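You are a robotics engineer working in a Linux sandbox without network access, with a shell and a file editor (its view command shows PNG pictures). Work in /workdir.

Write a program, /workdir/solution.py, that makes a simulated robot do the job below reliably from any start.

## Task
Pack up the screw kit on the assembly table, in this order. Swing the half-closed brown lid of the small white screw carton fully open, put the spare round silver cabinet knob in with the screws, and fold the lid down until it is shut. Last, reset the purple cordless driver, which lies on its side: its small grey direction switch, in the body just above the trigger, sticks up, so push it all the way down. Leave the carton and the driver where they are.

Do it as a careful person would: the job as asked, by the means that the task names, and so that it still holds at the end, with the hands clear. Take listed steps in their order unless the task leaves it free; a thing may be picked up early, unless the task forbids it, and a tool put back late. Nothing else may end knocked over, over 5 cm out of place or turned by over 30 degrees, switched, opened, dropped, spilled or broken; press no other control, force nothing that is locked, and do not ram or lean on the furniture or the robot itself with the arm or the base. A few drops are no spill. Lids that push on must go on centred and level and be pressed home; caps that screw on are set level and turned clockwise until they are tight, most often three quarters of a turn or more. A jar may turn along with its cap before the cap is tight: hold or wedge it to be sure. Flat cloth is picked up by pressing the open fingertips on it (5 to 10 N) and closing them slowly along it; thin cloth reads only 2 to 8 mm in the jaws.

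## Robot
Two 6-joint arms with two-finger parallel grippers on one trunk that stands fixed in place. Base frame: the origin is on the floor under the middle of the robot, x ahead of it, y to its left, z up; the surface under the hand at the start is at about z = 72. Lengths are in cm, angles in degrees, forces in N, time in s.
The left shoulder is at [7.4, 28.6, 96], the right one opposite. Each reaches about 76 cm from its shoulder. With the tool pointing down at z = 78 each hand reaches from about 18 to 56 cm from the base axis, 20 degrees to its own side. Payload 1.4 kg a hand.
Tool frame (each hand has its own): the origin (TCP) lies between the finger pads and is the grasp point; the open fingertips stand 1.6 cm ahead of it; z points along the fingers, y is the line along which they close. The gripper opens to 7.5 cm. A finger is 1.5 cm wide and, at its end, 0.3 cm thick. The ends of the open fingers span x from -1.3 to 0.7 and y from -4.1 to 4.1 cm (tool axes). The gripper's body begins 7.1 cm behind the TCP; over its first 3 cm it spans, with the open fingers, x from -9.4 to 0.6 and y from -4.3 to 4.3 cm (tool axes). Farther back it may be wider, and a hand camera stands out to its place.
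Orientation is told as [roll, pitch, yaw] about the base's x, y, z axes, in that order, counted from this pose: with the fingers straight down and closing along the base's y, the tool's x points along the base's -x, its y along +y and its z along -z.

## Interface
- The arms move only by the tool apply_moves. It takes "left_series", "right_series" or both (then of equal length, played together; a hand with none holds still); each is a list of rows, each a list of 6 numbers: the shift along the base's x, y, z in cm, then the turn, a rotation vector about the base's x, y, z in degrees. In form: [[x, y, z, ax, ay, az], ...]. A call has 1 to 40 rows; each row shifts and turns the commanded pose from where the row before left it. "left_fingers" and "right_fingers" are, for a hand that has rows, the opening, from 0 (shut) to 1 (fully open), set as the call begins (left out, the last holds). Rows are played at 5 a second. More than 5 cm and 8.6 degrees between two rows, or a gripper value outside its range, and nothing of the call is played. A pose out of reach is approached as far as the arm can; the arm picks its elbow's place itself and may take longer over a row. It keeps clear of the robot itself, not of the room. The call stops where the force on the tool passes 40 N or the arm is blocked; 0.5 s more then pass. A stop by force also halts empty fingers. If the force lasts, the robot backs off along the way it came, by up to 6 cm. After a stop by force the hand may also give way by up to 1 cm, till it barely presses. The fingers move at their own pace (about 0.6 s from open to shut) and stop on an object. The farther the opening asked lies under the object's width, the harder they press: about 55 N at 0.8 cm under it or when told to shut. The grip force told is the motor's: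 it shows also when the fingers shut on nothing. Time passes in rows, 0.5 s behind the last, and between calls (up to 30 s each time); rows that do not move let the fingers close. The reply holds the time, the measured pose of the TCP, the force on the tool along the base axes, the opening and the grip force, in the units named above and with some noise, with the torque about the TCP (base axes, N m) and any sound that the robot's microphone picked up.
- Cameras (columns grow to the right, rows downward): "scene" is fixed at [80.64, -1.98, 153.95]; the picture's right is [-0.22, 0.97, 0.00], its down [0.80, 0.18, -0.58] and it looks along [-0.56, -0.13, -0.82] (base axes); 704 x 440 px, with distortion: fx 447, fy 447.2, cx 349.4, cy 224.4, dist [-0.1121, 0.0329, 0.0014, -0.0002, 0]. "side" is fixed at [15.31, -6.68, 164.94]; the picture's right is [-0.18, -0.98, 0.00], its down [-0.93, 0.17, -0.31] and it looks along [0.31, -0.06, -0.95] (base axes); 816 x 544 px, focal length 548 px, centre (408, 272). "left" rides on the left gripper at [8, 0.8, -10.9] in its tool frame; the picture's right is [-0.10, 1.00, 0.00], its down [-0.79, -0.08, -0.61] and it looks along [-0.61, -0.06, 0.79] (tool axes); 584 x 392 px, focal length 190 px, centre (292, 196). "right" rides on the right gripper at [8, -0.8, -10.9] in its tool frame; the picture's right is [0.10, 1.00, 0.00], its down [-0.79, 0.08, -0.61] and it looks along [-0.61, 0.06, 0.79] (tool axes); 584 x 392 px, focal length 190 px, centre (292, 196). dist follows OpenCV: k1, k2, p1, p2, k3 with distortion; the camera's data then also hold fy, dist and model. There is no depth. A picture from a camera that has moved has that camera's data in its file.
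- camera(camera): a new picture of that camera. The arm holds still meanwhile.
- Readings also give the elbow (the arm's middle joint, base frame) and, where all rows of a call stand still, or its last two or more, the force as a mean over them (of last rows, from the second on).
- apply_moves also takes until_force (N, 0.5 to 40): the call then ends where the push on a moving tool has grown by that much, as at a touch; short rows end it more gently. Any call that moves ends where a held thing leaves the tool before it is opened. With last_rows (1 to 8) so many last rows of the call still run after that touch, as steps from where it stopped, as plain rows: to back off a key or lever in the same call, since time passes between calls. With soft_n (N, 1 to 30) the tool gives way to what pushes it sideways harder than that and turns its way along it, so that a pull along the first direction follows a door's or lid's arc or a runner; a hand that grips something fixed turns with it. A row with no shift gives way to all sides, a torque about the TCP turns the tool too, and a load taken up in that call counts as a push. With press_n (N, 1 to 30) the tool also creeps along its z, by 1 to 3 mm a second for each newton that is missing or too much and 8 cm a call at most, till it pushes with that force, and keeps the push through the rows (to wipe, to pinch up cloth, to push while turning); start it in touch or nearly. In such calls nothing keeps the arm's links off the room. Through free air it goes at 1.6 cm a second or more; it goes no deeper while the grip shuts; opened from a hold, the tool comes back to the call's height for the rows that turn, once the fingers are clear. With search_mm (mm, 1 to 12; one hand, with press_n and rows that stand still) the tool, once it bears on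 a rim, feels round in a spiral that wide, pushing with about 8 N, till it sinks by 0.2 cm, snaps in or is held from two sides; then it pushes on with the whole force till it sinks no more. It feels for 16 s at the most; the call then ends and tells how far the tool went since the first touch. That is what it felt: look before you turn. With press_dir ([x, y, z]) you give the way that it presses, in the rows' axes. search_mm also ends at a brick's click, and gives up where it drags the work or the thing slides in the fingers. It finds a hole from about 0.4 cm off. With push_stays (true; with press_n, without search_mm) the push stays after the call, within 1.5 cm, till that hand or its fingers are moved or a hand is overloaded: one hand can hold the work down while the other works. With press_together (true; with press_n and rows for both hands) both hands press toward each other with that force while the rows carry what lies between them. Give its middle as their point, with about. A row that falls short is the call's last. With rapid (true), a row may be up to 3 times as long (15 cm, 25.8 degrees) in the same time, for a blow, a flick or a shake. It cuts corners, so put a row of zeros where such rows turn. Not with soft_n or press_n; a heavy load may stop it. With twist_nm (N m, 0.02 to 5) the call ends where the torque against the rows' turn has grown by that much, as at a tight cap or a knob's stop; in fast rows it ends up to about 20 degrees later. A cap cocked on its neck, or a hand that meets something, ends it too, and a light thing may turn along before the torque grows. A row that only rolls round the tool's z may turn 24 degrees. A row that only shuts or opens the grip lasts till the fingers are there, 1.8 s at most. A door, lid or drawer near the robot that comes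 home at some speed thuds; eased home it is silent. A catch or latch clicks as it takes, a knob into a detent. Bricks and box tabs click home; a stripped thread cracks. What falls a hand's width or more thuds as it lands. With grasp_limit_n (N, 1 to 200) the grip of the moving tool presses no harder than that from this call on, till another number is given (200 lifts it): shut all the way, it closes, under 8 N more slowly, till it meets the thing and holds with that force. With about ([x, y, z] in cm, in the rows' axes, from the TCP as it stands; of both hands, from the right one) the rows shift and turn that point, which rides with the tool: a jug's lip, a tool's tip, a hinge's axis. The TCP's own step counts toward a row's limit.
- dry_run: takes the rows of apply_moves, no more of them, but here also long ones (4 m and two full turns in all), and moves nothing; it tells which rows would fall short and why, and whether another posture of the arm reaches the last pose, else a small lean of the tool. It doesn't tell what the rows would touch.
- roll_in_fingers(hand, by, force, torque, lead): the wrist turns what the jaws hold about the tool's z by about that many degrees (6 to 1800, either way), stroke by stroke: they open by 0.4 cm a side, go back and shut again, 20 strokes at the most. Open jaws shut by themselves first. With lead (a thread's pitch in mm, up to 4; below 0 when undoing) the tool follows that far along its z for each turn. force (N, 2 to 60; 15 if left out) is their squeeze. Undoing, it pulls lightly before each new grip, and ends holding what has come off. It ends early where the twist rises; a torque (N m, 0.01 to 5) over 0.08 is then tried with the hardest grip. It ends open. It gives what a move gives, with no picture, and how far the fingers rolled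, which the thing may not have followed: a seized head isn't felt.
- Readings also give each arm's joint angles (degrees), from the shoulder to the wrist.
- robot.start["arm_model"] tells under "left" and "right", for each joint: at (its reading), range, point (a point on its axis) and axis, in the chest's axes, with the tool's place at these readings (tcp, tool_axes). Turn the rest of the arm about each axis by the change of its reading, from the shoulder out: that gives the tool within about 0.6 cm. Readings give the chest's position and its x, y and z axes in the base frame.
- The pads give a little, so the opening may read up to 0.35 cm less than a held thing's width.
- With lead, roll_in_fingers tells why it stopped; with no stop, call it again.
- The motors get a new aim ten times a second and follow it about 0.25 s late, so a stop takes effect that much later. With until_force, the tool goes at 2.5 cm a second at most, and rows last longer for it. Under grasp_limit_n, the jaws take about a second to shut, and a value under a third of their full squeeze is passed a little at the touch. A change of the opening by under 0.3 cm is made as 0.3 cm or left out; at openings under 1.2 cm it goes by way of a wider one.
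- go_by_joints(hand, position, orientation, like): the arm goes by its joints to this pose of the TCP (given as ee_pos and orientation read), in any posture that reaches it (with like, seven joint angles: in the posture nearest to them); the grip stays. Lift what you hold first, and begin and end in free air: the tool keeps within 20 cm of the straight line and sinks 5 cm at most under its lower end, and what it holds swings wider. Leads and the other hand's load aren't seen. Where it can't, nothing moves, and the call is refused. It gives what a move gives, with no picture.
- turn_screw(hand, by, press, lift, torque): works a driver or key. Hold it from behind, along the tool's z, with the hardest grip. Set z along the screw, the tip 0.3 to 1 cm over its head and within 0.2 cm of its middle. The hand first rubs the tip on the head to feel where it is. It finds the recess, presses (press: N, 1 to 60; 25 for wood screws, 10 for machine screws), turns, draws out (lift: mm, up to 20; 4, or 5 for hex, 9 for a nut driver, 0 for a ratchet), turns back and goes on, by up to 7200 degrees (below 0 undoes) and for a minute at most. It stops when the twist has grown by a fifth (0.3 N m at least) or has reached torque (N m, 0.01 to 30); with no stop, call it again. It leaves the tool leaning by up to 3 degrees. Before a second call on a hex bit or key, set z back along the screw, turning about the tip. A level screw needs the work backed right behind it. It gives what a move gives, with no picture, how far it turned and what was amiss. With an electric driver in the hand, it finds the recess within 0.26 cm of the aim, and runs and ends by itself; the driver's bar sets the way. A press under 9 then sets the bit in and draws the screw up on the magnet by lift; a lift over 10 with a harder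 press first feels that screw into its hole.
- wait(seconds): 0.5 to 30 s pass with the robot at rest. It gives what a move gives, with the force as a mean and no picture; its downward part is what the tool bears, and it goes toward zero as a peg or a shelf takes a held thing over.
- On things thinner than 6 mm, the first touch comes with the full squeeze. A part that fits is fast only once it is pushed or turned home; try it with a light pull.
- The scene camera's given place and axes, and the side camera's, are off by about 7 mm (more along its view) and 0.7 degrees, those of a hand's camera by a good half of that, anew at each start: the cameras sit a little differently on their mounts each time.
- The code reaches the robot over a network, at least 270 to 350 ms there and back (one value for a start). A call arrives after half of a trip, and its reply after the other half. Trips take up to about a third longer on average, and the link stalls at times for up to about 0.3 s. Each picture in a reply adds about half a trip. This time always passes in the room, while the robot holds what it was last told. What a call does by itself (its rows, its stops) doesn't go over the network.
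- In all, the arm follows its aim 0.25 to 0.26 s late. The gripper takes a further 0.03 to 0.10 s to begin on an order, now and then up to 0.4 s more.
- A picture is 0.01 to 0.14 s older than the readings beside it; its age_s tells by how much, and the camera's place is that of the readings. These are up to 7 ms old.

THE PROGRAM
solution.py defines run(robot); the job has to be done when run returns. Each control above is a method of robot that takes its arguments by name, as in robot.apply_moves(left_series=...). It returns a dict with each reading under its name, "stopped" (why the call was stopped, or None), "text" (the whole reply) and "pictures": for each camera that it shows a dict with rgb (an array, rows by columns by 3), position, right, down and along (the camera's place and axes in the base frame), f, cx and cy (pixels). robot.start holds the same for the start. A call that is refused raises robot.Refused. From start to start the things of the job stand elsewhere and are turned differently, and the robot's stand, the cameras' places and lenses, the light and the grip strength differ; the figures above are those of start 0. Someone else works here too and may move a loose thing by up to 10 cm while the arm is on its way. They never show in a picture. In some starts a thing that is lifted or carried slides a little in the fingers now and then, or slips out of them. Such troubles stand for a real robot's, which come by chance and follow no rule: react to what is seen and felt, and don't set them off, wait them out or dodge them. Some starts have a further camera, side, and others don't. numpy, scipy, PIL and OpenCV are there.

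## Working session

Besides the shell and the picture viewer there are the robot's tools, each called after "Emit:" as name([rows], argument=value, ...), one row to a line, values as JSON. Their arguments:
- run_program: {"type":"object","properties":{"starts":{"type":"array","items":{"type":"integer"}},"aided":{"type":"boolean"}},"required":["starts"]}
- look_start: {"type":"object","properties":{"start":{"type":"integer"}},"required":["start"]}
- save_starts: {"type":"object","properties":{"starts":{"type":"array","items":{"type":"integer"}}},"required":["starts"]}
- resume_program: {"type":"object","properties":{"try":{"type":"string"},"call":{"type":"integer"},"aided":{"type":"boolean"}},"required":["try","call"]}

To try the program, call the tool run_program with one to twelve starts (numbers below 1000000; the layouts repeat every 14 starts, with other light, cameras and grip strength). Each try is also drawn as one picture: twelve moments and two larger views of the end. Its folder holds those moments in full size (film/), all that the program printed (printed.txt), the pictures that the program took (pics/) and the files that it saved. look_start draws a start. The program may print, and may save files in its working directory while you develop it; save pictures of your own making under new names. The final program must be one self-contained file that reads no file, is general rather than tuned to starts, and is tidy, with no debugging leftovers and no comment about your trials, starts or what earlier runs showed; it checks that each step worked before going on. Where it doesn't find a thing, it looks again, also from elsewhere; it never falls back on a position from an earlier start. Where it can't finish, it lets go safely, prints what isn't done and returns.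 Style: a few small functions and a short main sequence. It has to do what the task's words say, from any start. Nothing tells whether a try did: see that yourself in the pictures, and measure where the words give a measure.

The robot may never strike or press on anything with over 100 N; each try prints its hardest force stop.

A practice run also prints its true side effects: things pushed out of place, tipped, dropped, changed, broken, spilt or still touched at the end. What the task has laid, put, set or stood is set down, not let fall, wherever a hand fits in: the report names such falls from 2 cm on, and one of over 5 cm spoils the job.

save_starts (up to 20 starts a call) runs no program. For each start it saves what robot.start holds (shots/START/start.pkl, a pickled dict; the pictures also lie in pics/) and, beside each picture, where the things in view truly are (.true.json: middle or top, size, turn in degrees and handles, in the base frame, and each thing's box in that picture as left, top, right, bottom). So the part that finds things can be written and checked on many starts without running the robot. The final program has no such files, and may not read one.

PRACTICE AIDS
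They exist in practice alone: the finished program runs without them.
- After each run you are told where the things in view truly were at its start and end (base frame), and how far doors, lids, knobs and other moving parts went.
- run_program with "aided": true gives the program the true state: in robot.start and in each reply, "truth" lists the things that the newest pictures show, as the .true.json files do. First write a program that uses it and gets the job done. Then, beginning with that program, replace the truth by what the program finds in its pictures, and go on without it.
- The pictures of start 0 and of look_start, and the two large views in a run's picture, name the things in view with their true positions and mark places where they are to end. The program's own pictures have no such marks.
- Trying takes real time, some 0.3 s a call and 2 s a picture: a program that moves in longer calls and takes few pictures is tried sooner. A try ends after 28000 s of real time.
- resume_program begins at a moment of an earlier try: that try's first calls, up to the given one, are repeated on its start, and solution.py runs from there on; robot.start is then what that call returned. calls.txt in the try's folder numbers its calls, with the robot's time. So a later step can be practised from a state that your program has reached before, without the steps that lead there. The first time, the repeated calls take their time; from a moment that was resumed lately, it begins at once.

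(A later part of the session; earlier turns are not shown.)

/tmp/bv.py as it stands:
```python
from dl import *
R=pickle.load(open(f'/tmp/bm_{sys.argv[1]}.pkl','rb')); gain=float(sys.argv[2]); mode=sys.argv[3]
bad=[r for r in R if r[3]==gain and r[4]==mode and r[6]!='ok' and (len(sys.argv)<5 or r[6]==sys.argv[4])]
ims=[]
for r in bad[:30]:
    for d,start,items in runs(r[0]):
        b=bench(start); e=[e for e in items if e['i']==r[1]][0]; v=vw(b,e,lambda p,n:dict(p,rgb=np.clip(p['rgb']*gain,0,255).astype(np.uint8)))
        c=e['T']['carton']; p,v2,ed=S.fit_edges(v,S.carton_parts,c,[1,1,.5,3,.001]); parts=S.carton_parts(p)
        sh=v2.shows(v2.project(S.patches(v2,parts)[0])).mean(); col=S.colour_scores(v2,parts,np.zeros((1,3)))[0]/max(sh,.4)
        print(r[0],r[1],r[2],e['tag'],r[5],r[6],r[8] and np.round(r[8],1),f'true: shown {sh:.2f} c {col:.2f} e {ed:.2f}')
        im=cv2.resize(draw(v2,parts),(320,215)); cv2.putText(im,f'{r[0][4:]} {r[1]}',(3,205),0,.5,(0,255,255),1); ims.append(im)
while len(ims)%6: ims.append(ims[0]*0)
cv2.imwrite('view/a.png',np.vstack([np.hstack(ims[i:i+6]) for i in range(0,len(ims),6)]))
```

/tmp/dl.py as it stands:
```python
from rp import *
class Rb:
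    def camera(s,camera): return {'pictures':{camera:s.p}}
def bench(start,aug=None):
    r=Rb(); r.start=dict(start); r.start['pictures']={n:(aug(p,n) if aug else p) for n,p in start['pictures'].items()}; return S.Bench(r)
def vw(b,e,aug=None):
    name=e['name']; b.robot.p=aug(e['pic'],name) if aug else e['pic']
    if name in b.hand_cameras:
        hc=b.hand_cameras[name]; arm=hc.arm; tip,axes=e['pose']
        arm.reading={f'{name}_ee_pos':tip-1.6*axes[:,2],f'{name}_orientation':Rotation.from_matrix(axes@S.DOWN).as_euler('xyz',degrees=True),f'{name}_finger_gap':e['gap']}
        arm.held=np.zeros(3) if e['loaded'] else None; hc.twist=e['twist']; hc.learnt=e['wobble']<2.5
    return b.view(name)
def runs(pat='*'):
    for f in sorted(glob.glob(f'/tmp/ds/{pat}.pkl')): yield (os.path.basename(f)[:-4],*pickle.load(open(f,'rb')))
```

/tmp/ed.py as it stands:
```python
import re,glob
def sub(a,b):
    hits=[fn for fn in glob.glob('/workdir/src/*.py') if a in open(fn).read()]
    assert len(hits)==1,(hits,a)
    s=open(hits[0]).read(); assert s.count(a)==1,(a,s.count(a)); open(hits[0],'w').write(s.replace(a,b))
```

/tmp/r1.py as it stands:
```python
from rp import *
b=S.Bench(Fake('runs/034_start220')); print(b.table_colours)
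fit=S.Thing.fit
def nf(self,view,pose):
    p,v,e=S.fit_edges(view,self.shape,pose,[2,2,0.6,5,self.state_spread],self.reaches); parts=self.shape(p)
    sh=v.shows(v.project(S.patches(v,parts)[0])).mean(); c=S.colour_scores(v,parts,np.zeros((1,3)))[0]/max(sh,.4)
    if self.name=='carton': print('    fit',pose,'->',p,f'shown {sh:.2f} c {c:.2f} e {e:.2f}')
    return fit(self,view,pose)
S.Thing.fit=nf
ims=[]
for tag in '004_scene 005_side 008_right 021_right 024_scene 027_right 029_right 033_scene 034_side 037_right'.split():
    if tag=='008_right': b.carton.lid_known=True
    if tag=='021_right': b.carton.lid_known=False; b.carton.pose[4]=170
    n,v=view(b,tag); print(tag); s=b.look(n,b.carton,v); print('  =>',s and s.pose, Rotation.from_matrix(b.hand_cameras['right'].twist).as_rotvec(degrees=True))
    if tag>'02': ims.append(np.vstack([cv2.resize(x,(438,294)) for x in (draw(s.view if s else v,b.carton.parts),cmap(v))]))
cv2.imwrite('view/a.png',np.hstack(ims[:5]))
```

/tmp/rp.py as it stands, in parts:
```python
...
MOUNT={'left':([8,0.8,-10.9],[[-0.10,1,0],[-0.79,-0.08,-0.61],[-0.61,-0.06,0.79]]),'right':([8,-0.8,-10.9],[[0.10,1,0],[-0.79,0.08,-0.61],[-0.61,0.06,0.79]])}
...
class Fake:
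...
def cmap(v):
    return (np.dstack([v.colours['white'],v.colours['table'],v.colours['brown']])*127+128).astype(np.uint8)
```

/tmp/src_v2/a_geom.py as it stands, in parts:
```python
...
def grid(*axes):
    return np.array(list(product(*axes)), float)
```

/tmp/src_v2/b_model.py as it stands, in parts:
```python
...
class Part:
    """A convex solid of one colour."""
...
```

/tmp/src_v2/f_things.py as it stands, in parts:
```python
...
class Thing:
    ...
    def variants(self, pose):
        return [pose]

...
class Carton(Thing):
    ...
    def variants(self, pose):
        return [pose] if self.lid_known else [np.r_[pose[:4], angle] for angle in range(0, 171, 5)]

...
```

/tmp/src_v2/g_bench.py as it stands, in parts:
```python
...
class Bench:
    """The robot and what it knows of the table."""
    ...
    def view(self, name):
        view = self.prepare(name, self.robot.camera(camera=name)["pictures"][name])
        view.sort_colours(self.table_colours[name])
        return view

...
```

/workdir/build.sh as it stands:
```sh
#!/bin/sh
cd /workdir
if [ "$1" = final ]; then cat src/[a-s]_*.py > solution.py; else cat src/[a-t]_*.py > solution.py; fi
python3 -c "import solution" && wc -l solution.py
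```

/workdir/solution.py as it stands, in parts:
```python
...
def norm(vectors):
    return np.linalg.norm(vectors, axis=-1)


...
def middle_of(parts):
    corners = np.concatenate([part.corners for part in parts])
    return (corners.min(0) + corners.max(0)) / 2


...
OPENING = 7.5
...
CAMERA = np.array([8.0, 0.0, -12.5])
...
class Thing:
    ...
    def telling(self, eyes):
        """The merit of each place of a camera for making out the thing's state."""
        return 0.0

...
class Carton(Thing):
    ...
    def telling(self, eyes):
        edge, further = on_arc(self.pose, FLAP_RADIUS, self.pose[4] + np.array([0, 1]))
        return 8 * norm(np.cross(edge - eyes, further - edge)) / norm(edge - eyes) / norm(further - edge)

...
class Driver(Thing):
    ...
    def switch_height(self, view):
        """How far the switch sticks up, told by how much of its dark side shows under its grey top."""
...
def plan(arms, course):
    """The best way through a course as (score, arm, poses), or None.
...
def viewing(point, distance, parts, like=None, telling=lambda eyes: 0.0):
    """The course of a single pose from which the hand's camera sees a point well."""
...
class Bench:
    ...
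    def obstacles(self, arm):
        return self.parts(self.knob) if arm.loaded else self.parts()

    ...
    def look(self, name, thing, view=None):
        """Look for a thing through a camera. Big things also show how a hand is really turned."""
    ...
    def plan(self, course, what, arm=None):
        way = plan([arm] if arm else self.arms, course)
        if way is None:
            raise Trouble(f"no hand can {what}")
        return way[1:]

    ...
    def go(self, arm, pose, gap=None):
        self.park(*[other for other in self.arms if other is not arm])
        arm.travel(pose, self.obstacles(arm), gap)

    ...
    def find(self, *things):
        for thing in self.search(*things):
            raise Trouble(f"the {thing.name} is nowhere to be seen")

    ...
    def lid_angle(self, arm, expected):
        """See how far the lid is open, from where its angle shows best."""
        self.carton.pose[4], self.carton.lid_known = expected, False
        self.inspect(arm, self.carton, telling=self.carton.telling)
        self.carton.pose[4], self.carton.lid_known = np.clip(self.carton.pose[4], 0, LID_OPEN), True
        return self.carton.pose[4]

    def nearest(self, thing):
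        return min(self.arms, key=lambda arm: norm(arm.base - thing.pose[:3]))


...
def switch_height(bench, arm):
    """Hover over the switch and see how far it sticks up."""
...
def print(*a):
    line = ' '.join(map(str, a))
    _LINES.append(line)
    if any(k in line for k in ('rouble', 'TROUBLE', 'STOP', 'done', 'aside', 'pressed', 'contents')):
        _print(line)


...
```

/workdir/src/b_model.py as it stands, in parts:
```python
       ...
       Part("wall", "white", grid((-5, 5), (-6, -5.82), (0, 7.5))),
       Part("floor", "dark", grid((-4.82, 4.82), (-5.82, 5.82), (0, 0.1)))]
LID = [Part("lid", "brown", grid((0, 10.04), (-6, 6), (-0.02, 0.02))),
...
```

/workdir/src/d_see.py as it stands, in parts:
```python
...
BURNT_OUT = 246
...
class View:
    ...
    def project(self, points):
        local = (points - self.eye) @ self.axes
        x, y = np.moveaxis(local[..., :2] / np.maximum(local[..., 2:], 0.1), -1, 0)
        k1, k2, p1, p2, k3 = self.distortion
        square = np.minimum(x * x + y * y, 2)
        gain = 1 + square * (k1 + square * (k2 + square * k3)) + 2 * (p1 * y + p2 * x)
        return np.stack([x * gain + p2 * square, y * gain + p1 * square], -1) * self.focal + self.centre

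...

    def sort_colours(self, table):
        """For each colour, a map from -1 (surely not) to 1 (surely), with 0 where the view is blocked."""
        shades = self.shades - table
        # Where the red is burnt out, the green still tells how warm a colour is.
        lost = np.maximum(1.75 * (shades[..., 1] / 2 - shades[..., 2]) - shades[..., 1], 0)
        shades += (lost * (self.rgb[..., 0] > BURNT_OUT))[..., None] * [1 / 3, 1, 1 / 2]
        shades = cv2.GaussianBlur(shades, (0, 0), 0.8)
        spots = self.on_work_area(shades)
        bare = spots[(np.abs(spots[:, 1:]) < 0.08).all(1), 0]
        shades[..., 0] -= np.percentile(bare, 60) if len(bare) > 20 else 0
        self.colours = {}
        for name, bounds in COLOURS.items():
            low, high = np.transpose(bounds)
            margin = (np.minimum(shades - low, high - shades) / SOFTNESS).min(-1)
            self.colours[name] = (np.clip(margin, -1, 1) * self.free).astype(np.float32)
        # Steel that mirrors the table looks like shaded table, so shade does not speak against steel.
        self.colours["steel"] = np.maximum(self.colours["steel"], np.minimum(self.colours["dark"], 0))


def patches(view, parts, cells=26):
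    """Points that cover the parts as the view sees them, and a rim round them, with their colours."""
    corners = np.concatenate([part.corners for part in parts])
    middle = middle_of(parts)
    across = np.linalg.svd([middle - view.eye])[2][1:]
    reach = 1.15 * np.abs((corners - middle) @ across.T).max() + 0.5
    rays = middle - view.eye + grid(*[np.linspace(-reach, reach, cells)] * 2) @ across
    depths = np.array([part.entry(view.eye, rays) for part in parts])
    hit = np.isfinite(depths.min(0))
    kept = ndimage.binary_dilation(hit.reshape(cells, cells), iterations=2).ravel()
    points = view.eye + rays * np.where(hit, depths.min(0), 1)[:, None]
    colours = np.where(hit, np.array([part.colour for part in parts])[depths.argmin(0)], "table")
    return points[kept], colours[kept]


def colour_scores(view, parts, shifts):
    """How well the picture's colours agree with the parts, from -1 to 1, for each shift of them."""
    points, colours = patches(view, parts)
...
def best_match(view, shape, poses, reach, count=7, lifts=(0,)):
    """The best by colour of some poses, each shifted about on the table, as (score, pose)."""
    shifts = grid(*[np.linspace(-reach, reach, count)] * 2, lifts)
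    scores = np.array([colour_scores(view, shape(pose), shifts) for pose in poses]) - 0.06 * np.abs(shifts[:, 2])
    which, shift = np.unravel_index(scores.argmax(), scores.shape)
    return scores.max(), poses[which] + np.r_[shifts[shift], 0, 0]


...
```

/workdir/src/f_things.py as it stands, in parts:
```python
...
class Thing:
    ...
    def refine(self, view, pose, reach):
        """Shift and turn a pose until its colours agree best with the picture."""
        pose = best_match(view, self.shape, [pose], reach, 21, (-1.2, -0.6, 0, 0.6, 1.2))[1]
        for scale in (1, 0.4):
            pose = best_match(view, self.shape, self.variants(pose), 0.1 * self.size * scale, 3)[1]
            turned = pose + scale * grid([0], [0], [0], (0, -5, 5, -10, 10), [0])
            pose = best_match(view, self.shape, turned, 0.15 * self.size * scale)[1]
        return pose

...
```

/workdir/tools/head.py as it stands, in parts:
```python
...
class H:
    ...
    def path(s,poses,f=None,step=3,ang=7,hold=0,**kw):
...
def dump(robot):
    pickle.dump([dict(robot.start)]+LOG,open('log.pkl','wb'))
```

View /workdir/view/a.png

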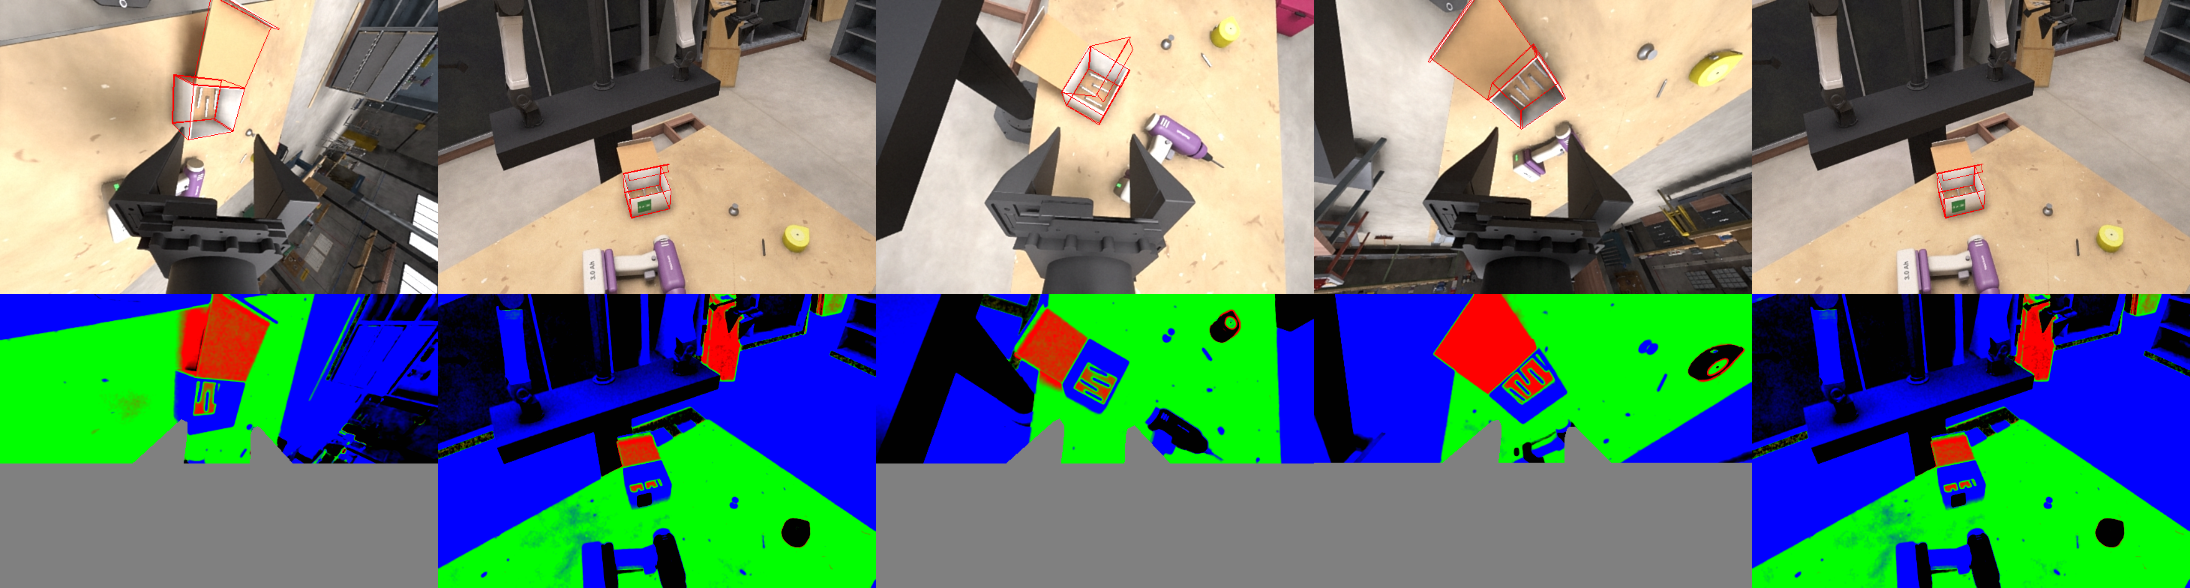

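```bash
cd /workdir && cat > /tmp/e2.py <<'EOF'
from ed import sub
sub('Part("floor", "dark", grid((-4.82','Part("floor", "not table", grid((-4.82')
sub('''        # Steel that mirrors the table''','''        self.colours.update({f"not {name}": -self.colours[name] for name in ("table", "brown")})
        # Steel that mirrors the table''')
sub('''    kept = ndimage.binary_dilation(hit.reshape(cells, cells), iterations=2).ravel()
    points = view.eye + rays * np.where(hit, depths.min(0), 1)[:, None]
    colours = np.where(hit, np.array([part.colour for part in parts])[depths.argmin(0)], "table")
    return points[kept], colours[kept]
''','''    points = view.eye + rays * np.where(hit, depths.min(0), 1)[:, None]
    colours = np.array([part.colour for part in parts])[depths.argmin(0)]
    kept, by_lid = (ndimage.binary_dilation(mask.reshape(cells, cells), iterations=2).ravel()
                    for mask in (hit, hit & (colours == "brown")))
    # The lid may reach out beyond the table.
    return points[kept], np.select([hit, by_lid], [colours, "not brown"], "table")[kept]
''')
sub('''        pose = best_match(view, self.shape, [pose], reach, 21, (-1.2, -0.6, 0, 0.6, 1.2))[1]
''','''        pose = np.r_[pose[:3], best_match(view, self.shape, self.variants(pose), reach, 11)[1][3:]]
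        pose = best_match(view, self.shape, [pose], reach, 21, (-1.2, -0.6, 0, 0.6, 1.2))[1]
''')
EOF
python /tmp/e2.py && ./build.sh && python /tmp/r1.py ; time OMP_NUM_THREADS=1 OPENBLAS_NUM_THREADS=1 python /tmp/bm.py n1 1 1.2
```

```text
1556 solution.py
{'scene': array([ 5.24,  0.4 , -0.03], dtype=float32), 'side': array([ 5.11,  0.35, -0.04], dtype=float32), 'left': array([ 5.24,  0.32, -0.04], dtype=float32), 'right': array([ 5.29,  0.34, -0.03], dtype=float32)}
004_scene
  => None [0. 0. 0.]
005_side
    fit [ 43.56  -8.46  72.   347.    45.  ] -> [ 43.25  -7.87  72.13 347.36  40.01] shown 1.00 c 0.81 e 0.92
  => [ 43.25  -7.87  72.13 347.36  40.01] [0. 0. 0.]
008_right
    fit [ 43.25  -7.87  72.13 347.36  40.01] -> [ 41.59  -6.81  71.73 348.13  40.01] shown 1.00 c 0.90 e 0.82
    fit [ 42.53  -7.39  71.53 348.36  40.01] -> [ 42.81  -7.04  71.33 348.51  40.01] shown 1.00 c 0.87 e 0.97
  => [ 42.81  -7.04  71.33 348.51  40.01] [ 1.67 -1.27 -0.07]
021_right
    fit [ 42.81  -7.04  71.33 348.51 170.  ] -> [ 42.46  -7.23  71.2  347.34 168.88] shown 0.93 c 0.62 e 0.81
    fit [ 43.08  -6.02  71.33 352.51 165.  ] -> [ 42.41  -6.63  71.41 348.24 168.36] shown 0.92 c 0.70 e 0.83
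  => [ 42.41  -6.63  71.41 348.24 168.36] [ 0.2  -1.66  0.59]
024_scene
    fit [ 42.41  -6.63  71.41 348.24 168.36] -> [ 42.59  -7.7   71.87 345.71 160.76] shown 1.00 c 0.54 e 0.83
    fit [ 42.47  -7.65  71.41 348.24 170.  ] -> [ 42.54  -7.7   71.88 345.57 169.62] shown 1.00 c 0.53 e 0.89
  => [ 42.59  -7.7   71.87 345.71 160.76] [ 0.2  -1.66  0.59]
027_right
    fit [ 42.59  -7.7   71.87 345.71 160.76] -> [ 42.17  -6.36  72.14 347.24 169.92] shown 0.99 c 0.60 e 0.91
    fit [ 42.26  -6.32  71.87 351.71 155.  ] -> [ 41.68  -6.44  72.01 347.99 157.35] shown 0.98 c 0.60 e 0.79
  => [ 42.17  -6.36  72.14 347.24 169.92] [ 0.54 -1.84  0.27]
029_right
    fit [ 42.17  -6.36  72.14 347.24 169.92] -> [ 42.28  -7.89  72.06 348.23 169.97] shown 0.95 c 0.79 e 0.76
    fit [ 42.59  -7.56  72.14 345.24 165.  ] -> [ 42.4   -7.48  71.57 346.85 169.85] shown 0.96 c 0.80 e 0.91
  => [ 42.4   -7.48  71.57 346.85 169.85] [ 1.46 -1.05  0.  ]
033_scene
    fit [ 42.4   -7.48  71.57 346.85 169.85] -> [ 42.62  -7.81  71.86 345.77 160.89] shown 1.00 c 0.54 e 0.81
    fit [ 42.52  -7.6   71.57 348.85 170.  ] -> [ 42.56  -7.72  71.88 345.54 169.7 ] shown 1.00 c 0.53 e 0.89
  => [ 42.62  -7.81  71.86 345.77 160.89] [ 1.46 -1.05  0.  ]
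034_side
    fit [ 42.62  -7.81  71.86 345.77 160.89] -> [ 41.85  -7.03  72.13 345.17 165.3 ] shown 1.00 c 0.76 e 0.86
    fit [ 42.92  -8.11  71.86 345.77 165.  ] -> [ 41.59  -7.88  72.04 345.23 168.69] shown 1.00 c 0.76 e 0.91
  => [ 41.85  -7.03  72.13 345.17 165.3 ] [ 1.46 -1.05  0.  ]
037_right
    fit [ 41.85  -7.03  72.13 345.17 165.3 ] -> [ 42.61  -7.01  71.72 346.47 167.97] shown 0.75 c 0.83 e 0.88
    fit [ 42.27  -7.63  72.13 345.17 170.  ] -> [ 42.33  -7.74  71.68 346.23 168.53] shown 0.77 c 0.87 e 0.87
  => [ 42.61  -7.01  71.72 346.47 167.97] [ 2.79 -1.82 -0.22]
1.0 fixed same {'ok': 69, 'wrong': 2} colour p1/5/50 [0.57 0.63 0.76] edges [0.76 0.85 0.91] lid err p95 1.6
1.0 fixed other {'ok': 69, 'wrong': 2} colour p1/5/50 [0.58 0.63 0.77] edges [0.71 0.83 0.91] lid err p95 2.7
1.0 hand same {'ok': 153, 'wrong': 4} colour p1/5/50 [0.69 0.73 0.82] edges [0.75 0.79 0.9 ] lid err p95 6.1
1.0 hand other {'ok': 152, 'wrong': 5} colour p1/5/50 [0.67 0.74 0.82] edges [0.76 0.8  0.9 ] lid err p95 5.0
1.2 fixed same {'ok': 69, 'wrong': 2} colour p1/5/50 [0.58 0.64 0.77] edges [0.75 0.83 0.91] lid err p95 1.6
1.2 fixed other {'ok': 69, 'wrong': 2} colour p1/5/50 [0.58 0.64 0.77] edges [0.77 0.84 0.91] lid err p95 2.6
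1.2 hand same {'ok': 150, 'wrong': 6, 'miss': 1} colour p1/5/50 [0.58 0.7  0.82] edges [0.74 0.78 0.89] lid err p95 5.7
1.2 hand other {'ok': 151, 'wrong': 5, 'miss': 1} colour p1/5/50 [0.57 0.7  0.82] edges [0.74 0.77 0.89] lid err p95 4.8
real	4m14.119s
user	8m7.646s
sys	0m11.555s
```

```bash
cd /workdir && python /tmp/bv.py n1 1 other; cp view/a.png view/b.png; python /tmp/bv.py n1 1.2 same
```

```text
012_start11 9 right raise_lid 170.0 wrong [ 0.2  2.5 10.1] true: shown 1.00 c 0.70 e 0.63
017_start105 7 right knob_packed 170.0 wrong [ 0.8  0.8 20.7] true: shown 0.99 c 0.54 e 0.69
017_start106 8 left knob_packed 170.0 wrong [ 0.8  3.2 10.2] true: shown 0.95 c 0.77 e 0.79
022_start103 7 scene find 170.0 wrong [ 0.8  1.1 71.2] true: shown 1.00 c 0.59 e 0.55
022_start103 11 scene pack_knob 170.0 wrong [ 0.8  1.1 71.2] true: shown 1.00 c 0.58 e 0.59
024_start5 9 left knob_packed 170.0 wrong [ 0.2  1.  14.6] true: shown 0.95 c 0.84 e 0.87
032_start207 3 right sweep_lid 170.0 wrong [ 0.6  2.1 11.1] true: shown 0.99 c 0.77 e 0.78
012_start11 8 right raise_lid 170.0 wrong [ 0.4  4.5 12. ] true: shown 0.98 c 0.83 e 0.87
012_start11 9 right raise_lid 170.0 wrong [ 0.3  2.6 10.1] true: shown 1.00 c 0.69 e 0.63
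016_start101 12 left sweep_lid -0.0 miss None true: shown 1.00 c -0.05 e 0.82
017_start105 7 right knob_packed 170.0 wrong [ 0.9  0.7 19.6] true: shown 0.99 c 0.56 e 0.69
017_start108 8 left knob_packed 169.8 wrong [ 1.2  0.7 21.2] true: shown 0.98 c 0.76 e 0.65
022_start103 7 scene find 170.0 wrong [ 0.6  1.1 71.2] true: shown 1.00 c 0.61 e 0.58
022_start103 11 scene pack_knob 170.0 wrong [ 0.5  0.9 71.4] true: shown 1.00 c 0.61 e 0.59
024_start5 8 right knob_packed 170.0 wrong [ 1.   1.3 23.6] true: shown 0.96 c 0.82 e 0.83
032_start207 3 right sweep_lid 170.0 wrong [ 0.7  2.  11.1] true: shown 0.99 c 0.75 e 0.77
```

View /workdir/view/a.png

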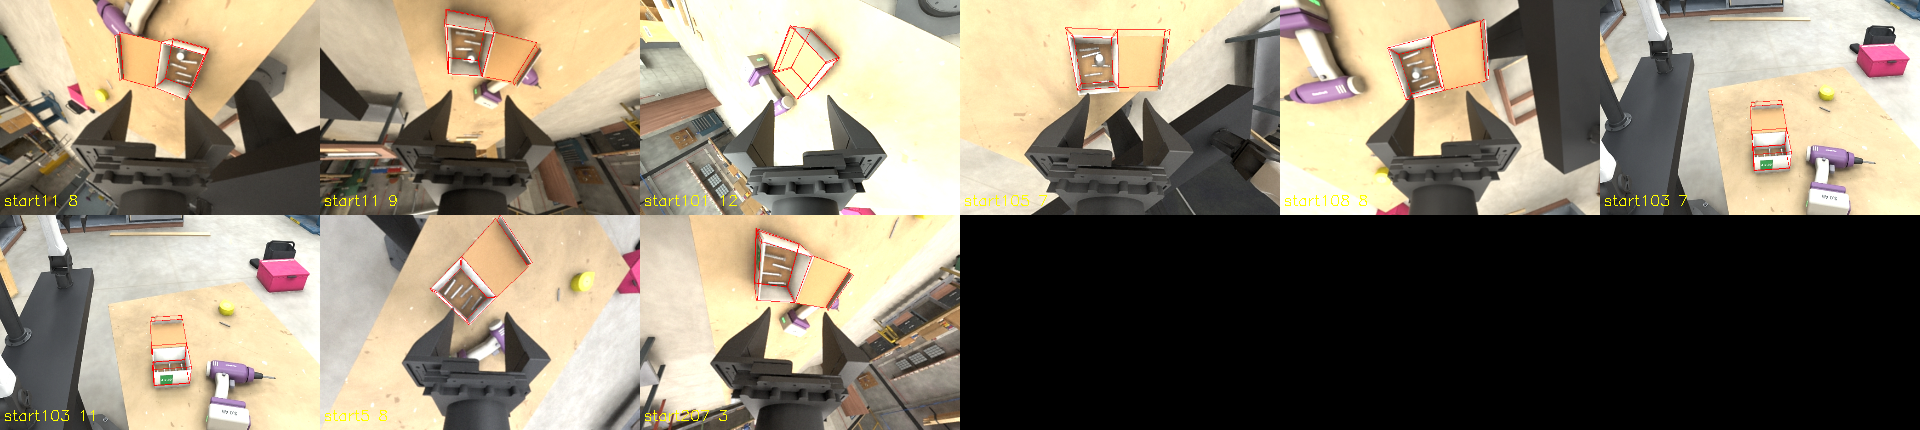

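```bash
cd /workdir && cat > /tmp/r3.py <<'EOF'
from rp import *
ims=[]
for d,tag in (('011_start15','013_right'),('016_start101','028_left'),('033_start213','088_left'),('032_start210','028_right'),('017_start108','028_left')):
    b=S.Bench(Fake('runs/'+d)); n,v=view(b,tag); ims.append(np.vstack([cv2.resize(x,(400,268)) for x in (v.rgb[...,::-1],cmap(v))]))
cv2.imwrite('view/a.png',np.hstack(ims))
EOF
python /tmp/r3.py
```

```text
(no output)
```

View /workdir/view/a.png

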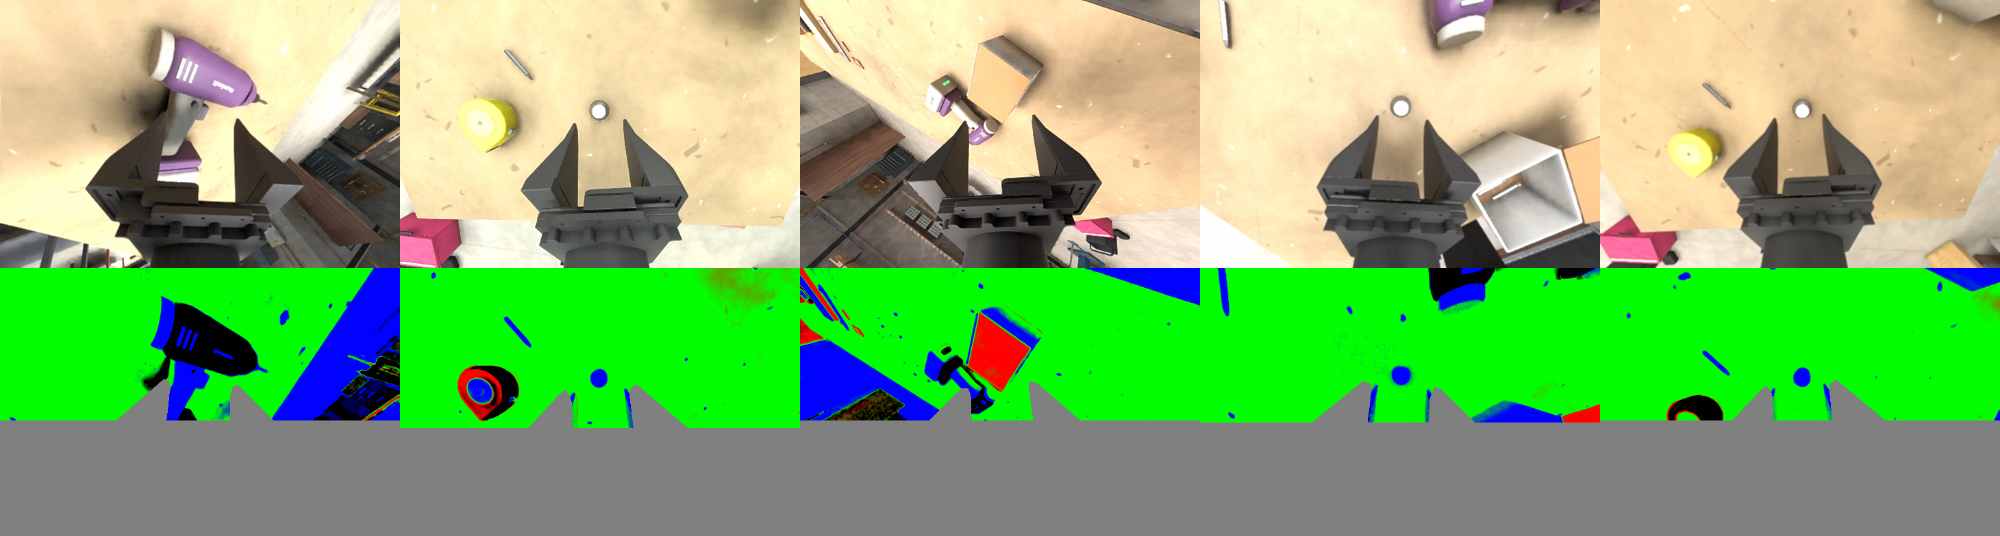

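```bash
cd /workdir && cat > /tmp/e3.py <<'EOF'
from ed import sub
sub('''        """See a thing from close by with a hand, held like the given axes if it can be."""
        for distance in (15, 20, 17):
            course = viewing(middle_of(thing.parts), distance, self.obstacles(arm), like, telling)
            self.go(arm, self.plan(course, f"see the {thing.name}", arm)[1][0], None if arm.loaded else OPENING)
            before, sighting = thing.pose, self.look(arm.name, thing)
            if sighting and norm(thing.pose[:2] - before[:2]) < 5:
                return sighting
            if not sighting:
''','''        """See a thing from close by, from new places until it is as expected; like is the hand's best attitude."""
        def merit(eyes):
            return telling(eyes) - sum(3 * np.exp(-(norm(eyes - eye) / 8) ** 2) for eye in self.spent_eyes)

        for distance in (15, 20, 17, 15):
            course = viewing(middle_of(thing.parts), distance, self.obstacles(arm), like, merit)
            self.go(arm, self.plan(course, f"see the {thing.name}", arm)[1][0], None if arm.loaded else OPENING)
            before, sighting = thing.pose, self.look(arm.name, thing)
            if sighting and norm(thing.pose[:2] - before[:2]) < 5 and abs(thing.pose[4] - before[4]) < 20:
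                return sighting
            self.spent_eyes.append(arm.eye)
            if not sighting:
''')
sub('''        self.table_colours = {name''','''        self.spent_eyes = []  # Places of a hand's camera from which a further look is not wanted.
        self.table_colours = {name''')
sub('''    @property
    def gap(self):''','''    @property
    def eye(self):
        tip, axes = self.pose
        return tip + axes @ CAMERA

    @property
    def gap(self):''')
sub('''    def nearest(self, thing):
        return min(self.arms, key=lambda arm: norm(arm.base - thing.pose[:3]))
''','''    def look_anew(self):
        """Take nothing for granted about the carton and the driver."""
        self.carton.lid_known = False
        self.find(self.carton, self.driver)
        arm = min(self.arms, key=lambda arm: norm(arm.base - self.carton.pose[:3]))
        self.lid_angle(arm, self.carton.pose[4])
        self.spent_eyes.append(arm.eye)
''')
sub('''                bench.carton.lid_known = False
                bench.find(bench.carton, bench.driver)
                bench.lid_angle(bench.nearest(bench.carton), bench.carton.pose[4])
''','''                bench.look_anew()
''')
EOF
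python /tmp/e3.py && ./build.sh && grep -n "nearest" solution.py; cat > /tmp/bk.py <<'EOF'
"""knob and driver benchmark: bk.py old|new gain..."""
import sys
if sys.argv[1]=='old':
    import importlib.util
    sp=importlib.util.spec_from_file_location('solution','/tmp/old_solution.py'); m=importlib.util.module_from_spec(sp); sys.modules['solution']=m; sp.loader.exec_module(m)
from dl import *
import multiprocessing as mp, collections
cv2.setNumThreads(1)
tag,gains=sys.argv[1],[float(g) for g in sys.argv[2:]]
PICK=[os.path.basename(f)[:-4] for f in sorted(glob.glob('/tmp/ds/*')) if os.path.basename(f)[:3] not in ('019','020','021')]
def one(a):
    run,gain=a; out=[]
    def aug(p,n): return dict(p,rgb=np.clip(p['rgb']*gain,0,255).astype(np.uint8))
    for d,start,items in runs(run):
        b=bench(start); rng=np.random.default_rng(1); n=collections.Counter()
        for e in items:
            v=vw(b,e,aug); T=e['T']; jobs=[]
            c=T.get('carton'); c=c if c is not None and not np.isnan(c).any() else e['known'].get('carton')
            inside='knob' in T and c is not None and S.norm(T['knob'][:2]-c[:2])<7
            if e['name'] not in MOUNT:
                if e['i']<3 and d[:3]!='012': jobs=[(k,'scratch') for k in('knob','driver','carton') if k in T and not np.isnan(T[k]).any()]
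            elif e['tag']=='pick_knob' and 4<e['gap']<6 and 'knob' in T and not inside: jobs=[('knob','hover')]
            elif e['tag'] in('switch_height','reset_switch') and 'driver' in T and e['gap']>7: jobs=[('driver',e['tag'])]
            for k,mode in jobs:
                n[k,mode]+=1
                if n[k,mode]>3: continue
                th=getattr(b,k); t=T[k]; b.carton.pose=c; b.carton.lid_known=False; b.driver.pose=T.get('driver',e['known'].get('driver'))
                if b.driver.pose is not None: b.driver.pose=np.r_[b.driver.pose[:4],.8]
                kn=e['known'].get('knob')
                th.pose=None if mode=='scratch' else np.r_[t[:2]+rng.normal(size=2)*.7,72,(kn[3:] if kn is not None else (0,0)) if k=='knob' else (t[3],.8)]
                s=b.look(e['name'],th,v); err=s and S.norm(s.pose[:2]-t[:2])
                res='miss' if not s else 'wrong' if err>3 else 'ok'
                if res=='ok' and k=='knob' and mode=='hover' and (45<s.pose[4]<135)!=(45<t[4]<135): res='stance'
                if res=='ok' and mode=='switch_height':
                    h=th.switch_height(s.view)
                    if (h<.05)!=(t[4]<.05): res='height'
                out.append((d,e['i'],e['name'],gain,k+' '+mode,t,res,s and (s.colour,s.edges,err)))
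    return out
if __name__=='__main__':
    with mp.Pool(2) as p: R=sum(p.map(one,[(r,g) for g in gains for r in PICK],1),[])
    pickle.dump(R,open(f'/tmp/bk_{tag}.pkl','wb'))
    for g in gains:
        for mode in sorted({r[4] for r in R}):
            X=[r for r in R if r[3]==g and r[4]==mode]; ok=np.array([r[7] for r in X if r[6]=='ok'])
            print(g,mode,dict(collections.Counter(r[6] for r in X)),'c',np.percentile(ok[:,0],[0,5,50]),'e',np.percentile(ok[:,1],[0,5,50]),'err',np.percentile(ok[:,2],[50,95]),[(r[0],r[1],r[6]) for r in X if r[6]!='ok'][:8])
EOF
export OMP_NUM_THREADS=1 OPENBLAS_NUM_THREADS=1; time python /tmp/bk.py old 1; time python /tmp/bk.py new 1 1.15
```

```text
1569 solution.py
1.0 carton scratch {'ok': 55, 'miss': 6} c [0.49 0.54 0.74] e [0.61 0.87 0.91] err [1.01 2.27] [('016_start103', 1, 'miss'), ('017_start108', 1, 'miss'), ('018_start108', 1, 'miss'), ('022_start103', 1, 'miss'), ('022_start108', 1, 'miss'), ('024_start103', 1, 'miss')]
1.0 driver reset_switch {'ok': 32} c [0.85 0.85 0.88] e [0.84 0.84 0.89] err [0.29 0.71] []
1.0 driver scratch {'ok': 58} c [0.76 0.79 0.87] e [0.83 0.85 0.89] err [0.84 1.84] []
1.0 driver switch_height {'ok': 61} c [0.84 0.84 0.88] e [0.63 0.69 0.77] err [0.29 0.47] []
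1.0 knob hover {'ok': 82, 'wrong': 3, 'miss': 6, 'stance': 1} c [0.58 0.72 0.81] e [0.54 0.64 0.84] err [0.27 0.88] [('012_start9', 3, 'wrong'), ('012_start9', 5, 'wrong'), ('012_start9', 7, 'wrong'), ('022_start103', 23, 'miss'), ('022_start11', 14, 'miss'), ('022_start11', 17, 'miss'), ('023_start115', 21, 'miss'), ('024_start103', 6, 'miss')]
1.0 knob scratch {'ok': 58, 'miss': 3} c [0.71 0.71 0.75] e [0.67 0.82 0.88] err [1.01 2.  ] [('013_start11', 1, 'miss'), ('022_start11', 1, 'miss'), ('024_start11', 1, 'miss')]
1.0 carton scratch {'ok': 55, 'miss': 6} c [0.58 0.63 0.76] e [0.61 0.87 0.91] err [1.05 2.33] [('016_start103', 1, 'miss'), ('017_start108', 1, 'miss'), ('018_start108', 1, 'miss'), ('022_start103', 1, 'miss'), ('022_start108', 1, 'miss'), ('024_start103', 1, 'miss')]
1.0 driver reset_switch {'ok': 32} c [0.84 0.85 0.88] e [0.84 0.84 0.89] err [0.29 0.71] []
1.0 driver scratch {'ok': 58} c [0.76 0.79 0.87] e [0.83 0.85 0.89] err [0.85 1.84] []
1.0 driver switch_height {'ok': 61} c [0.84 0.84 0.88] e [0.63 0.69 0.77] err [0.29 0.47] []
1.0 knob hover {'ok': 83, 'miss': 7, 'wrong': 2} c [0.58 0.72 0.81] e [0.48 0.61 0.84] err [0.28 0.85] [('012_start9', 3, 'miss'), ('012_start9', 5, 'wrong'), ('012_start9', 7, 'wrong'), ('022_start103', 23, 'miss'), ('022_start11', 14, 'miss'), ('022_start11', 17, 'miss'), ('023_start115', 21, 'miss'), ('024_start103', 6, 'miss')]
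1.0 knob scratch {'ok': 58, 'miss': 3} c [0.71 0.71 0.75] e [0.67 0.82 0.88] err [1.01 2.14] [('013_start11', 1, 'miss'), ('022_start11', 1, 'miss'), ('024_start11', 1, 'miss')]
1.15 carton scratch {'ok': 55, 'miss': 6} c [0.57 0.62 0.77] e [0.62 0.86 0.91] err [1.07 2.33] [('016_start103', 1, 'miss'), ('017_start108', 1, 'miss'), ('018_start108', 1, 'miss'), ('022_start103', 1, 'miss'), ('022_start108', 1, 'miss'), ('024_start103', 1, 'miss')]
1.15 driver reset_switch {'ok': 32} c [0.82 0.84 0.87] e [0.8  0.84 0.88] err [0.3  0.71] []
1.15 driver scratch {'ok': 58} c [0.75 0.78 0.86] e [0.82 0.85 0.9 ] err [0.8 1.9] []
1.15 driver switch_height {'ok': 61} c [0.83 0.84 0.88] e [0.62 0.7  0.77] err [0.29 0.48] []
1.15 knob hover {'ok': 82, 'miss': 8, 'wrong': 2} c [0.57 0.71 0.81] e [0.5  0.61 0.84] err [0.31 0.83] [('012_start9', 3, 'miss'), ('012_start9', 5, 'wrong'), ('012_start9', 7, 'wrong'), ('022_start103', 23, 'miss'), ('022_start11', 14, 'miss'), ('022_start11', 17, 'miss'), ('023_start115', 21, 'miss'), ('024_start103', 6, 'miss')]
1.15 knob scratch {'ok': 58, 'miss': 3} c [0.69 0.7  0.76] e [0.67 0.81 0.87] err [1.02 2.17] [('013_start11', 1, 'miss'), ('022_start11', 1, 'miss'), ('024_start11', 1, 'miss')]
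real	2m11.966s
user	4m6.646s
sys	0m6.867s

real	5m24.531s
user	10m0.542s
sys	0m13.665s
```

```bash
cd /workdir && cat > /tmp/bkv.py <<'EOF'
from dl import *
R=pickle.load(open('/tmp/bk_new.pkl','rb')); ims=[]
for r in [r for r in R if r[3]==float(sys.argv[1]) and r[4].startswith('knob') and r[6]!='ok']:
    for d,start,items in runs(r[0]):
        b=bench(start); e=[e for e in items if e['i']==r[1]][0]; v=vw(b,e)
        im=v.rgb[...,::-1].copy(); px=v.project(r[5][:3]+[0,0,1.3]); cv2.circle(im,tuple(px.astype(int)),22,(0,0,255),2); print(r[:3],r[5],r[6],px)
        im=cv2.resize(im,(400,268)); cv2.putText(im,f'{r[0]} {r[1]}',(3,260),0,.5,(0,255,255),1); ims.append(im)
while len(ims)%5: ims.append(ims[0]*0)
cv2.imwrite('view/a.png',np.vstack([np.hstack(ims[i:i+5]) for i in range(0,len(ims),5)]))
EOF
python /tmp/bkv.py 1.15
```

```text
('012_start9', 3, 'left') [66.5  9.6 72.   0.   0. ] miss [277.8  142.28]
('012_start9', 5, 'left') [66.5  9.6 72.   0.   0. ] wrong [278.58 144.6 ]
('012_start9', 7, 'left') [66.5  9.6 72.   0.   0. ] wrong [278.92 146.27]
('013_start11', 1, 'scene') [46.5  8.3 72.   0.   0. ] miss [351.7  252.14]
('022_start103', 23, 'left') [ 45.3  12.1  70.7   0.  107. ] miss [  613.63 -1272.93]
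('022_start11', 1, 'scene') [46.5  8.3 72.   0.   0. ] miss [351.7  252.14]
('022_start11', 14, 'left') [57.1 -4.2 72.   0.   0. ] miss [302.18 173.24]
('022_start11', 17, 'left') [57.1 -4.2 72.   0.   0. ] miss [298.35 168.65]
('023_start115', 21, 'left') [45.  -0.1 72.   0.   0. ] miss [253.93  61.02]
('024_start103', 6, 'left') [49.9 -0.9 72.   0.   0. ] miss [380.23 121.2 ]
('024_start11', 1, 'scene') [46.5  8.3 72.   0.   0. ] miss [351.7  252.14]
('024_start11', 6, 'left') [50.3 16.6 72.   0.   0. ] miss [333.58 209.86]
('032_start210', 5, 'right') [54.2 -2.  72.   0.   0. ] miss [291.63 166.78]
```

View /workdir/view/a.png

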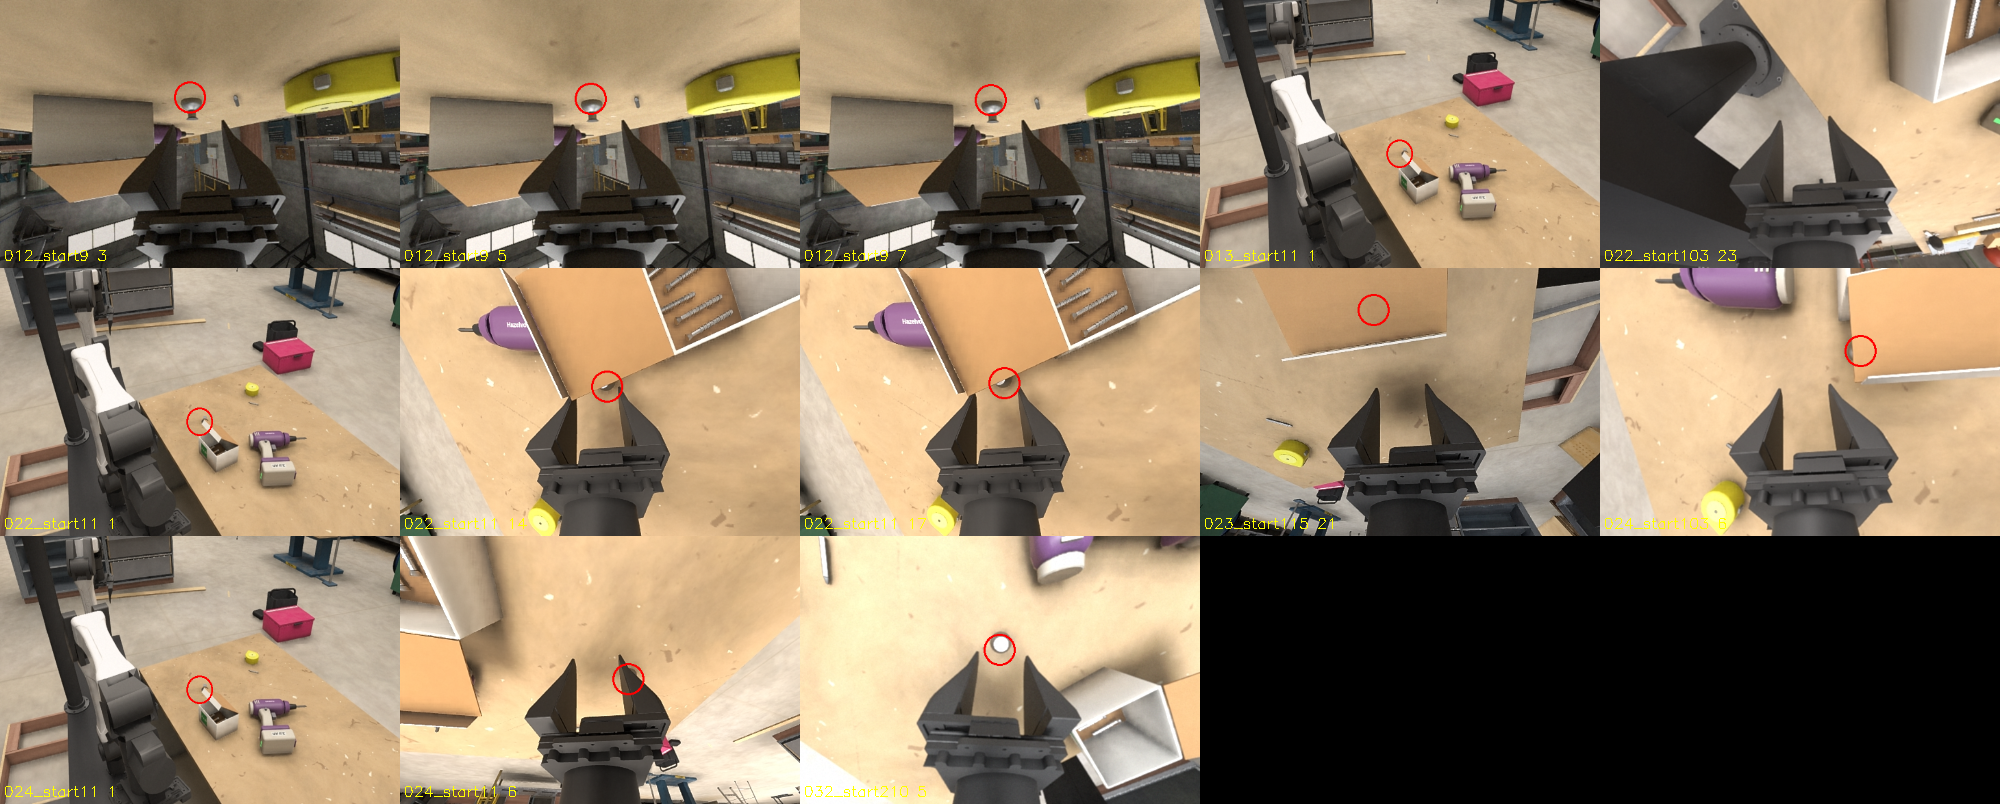

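```bash
cd /workdir && cat > /tmp/e4.py <<'EOF'
from ed import sub
sub('''        shades = self.shades - table
        # Where the red is burnt out, the green still tells how warm a colour is.
        lost = np.maximum(1.75 * (shades[..., 1] / 2 - shades[..., 2]) - shades[..., 1], 0)
        shades += (lost * (self.rgb[..., 0] > BURNT_OUT))[..., None] * [1 / 3, 1, 1 / 2]
        shades = cv2.GaussianBlur(shades, (0, 0), 0.8)
''','''        shades = cv2.GaussianBlur(self.restored(self.shades - table), (0, 0), 0.8)
''')
sub('''    def sort_colours(self, table):''','''    def restored(self, shades):
        """Where red is burnt out, green tells the hue; where green is too, what is not white is table."""
        no_red, no_green, no_blue = np.moveaxis(self.rgb > BURNT_OUT, -1, 0)
        green = shades[..., 1] / 2 - shades[..., 2]
        green[no_green & ~no_blue & (green > -0.15)] = 0
        shades[no_red, 1:] = green[no_red, None] * [1.75, -0.125]
        return shades

    def sort_colours(self, table):''')
EOF
python /tmp/e4.py && ./build.sh && python /tmp/r3.py; export OMP_NUM_THREADS=1 OPENBLAS_NUM_THREADS=1; python /tmp/bk.py new 1 1.2 | cut -c1-330
```

```text
1573 solution.py
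1.0 carton scratch {'ok': 55, 'miss': 6} c [0.58 0.63 0.76] e [0.61 0.87 0.91] err [1.05 2.33] [('016_start103', 1, 'miss'), ('017_start108', 1, 'miss'), ('018_start108', 1, 'miss'), ('022_start103', 1, 'miss'), ('022_start108', 1, 'miss'), ('024_start103', 1, 'miss')]
1.0 driver reset_switch {'ok': 32} c [0.84 0.85 0.88] e [0.84 0.84 0.89] err [0.29 0.71] []
1.0 driver scratch {'ok': 58} c [0.76 0.79 0.87] e [0.83 0.85 0.89] err [0.85 1.84] []
1.0 driver switch_height {'ok': 61} c [0.84 0.84 0.88] e [0.63 0.69 0.77] err [0.29 0.47] []
1.0 knob hover {'ok': 83, 'miss': 7, 'wrong': 2} c [0.58 0.72 0.81] e [0.48 0.61 0.84] err [0.28 0.85] [('012_start9', 3, 'miss'), ('012_start9', 5, 'wrong'), ('012_start9', 7, 'wrong'), ('022_start103', 23, 'miss'), ('022_start11', 14, 'miss'), ('022_start11', 17, 'miss'), ('023_start115', 21, 'miss'), ('024_start103', 6, 'miss
1.0 knob scratch {'ok': 58, 'miss': 3} c [0.71 0.71 0.75] e [0.67 0.83 0.88] err [1.01 2.14] [('013_start11', 1, 'miss'), ('022_start11', 1, 'miss'), ('024_start11', 1, 'miss')]
1.2 carton scratch {'ok': 53, 'miss': 8} c [0.57 0.61 0.76] e [0.62 0.85 0.91] err [1.05 2.34] [('016_start103', 1, 'miss'), ('017_start108', 1, 'miss'), ('018_start108', 1, 'miss'), ('022_start103', 1, 'miss'), ('022_start108', 1, 'miss'), ('024_start103', 1, 'miss'), ('028_start3', 1, 'miss'), ('029_start3', 1, 'miss')]
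1.2 driver reset_switch {'ok': 32} c [0.83 0.85 0.87] e [0.84 0.85 0.89] err [0.3  0.71] []
1.2 driver scratch {'ok': 58} c [0.75 0.77 0.86] e [0.81 0.85 0.9 ] err [0.82 1.8 ] []
1.2 driver switch_height {'ok': 61} c [0.83 0.84 0.87] e [0.61 0.69 0.77] err [0.28 0.47] []
1.2 knob hover {'ok': 83, 'miss': 7, 'wrong': 2} c [0.57 0.72 0.81] e [0.5  0.63 0.83] err [0.28 0.88] [('012_start9', 3, 'miss'), ('012_start9', 5, 'wrong'), ('012_start9', 7, 'wrong'), ('022_start103', 23, 'miss'), ('022_start11', 14, 'miss'), ('022_start11', 17, 'miss'), ('023_start115', 21, 'miss'), ('024_start103', 6, 'miss
1.2 knob scratch {'ok': 58, 'miss': 3} c [0.68 0.69 0.75] e [0.56 0.78 0.87] err [1.02 2.14] [('013_start11', 1, 'miss'), ('022_start11', 1, 'miss'), ('024_start11', 1, 'miss')]
```

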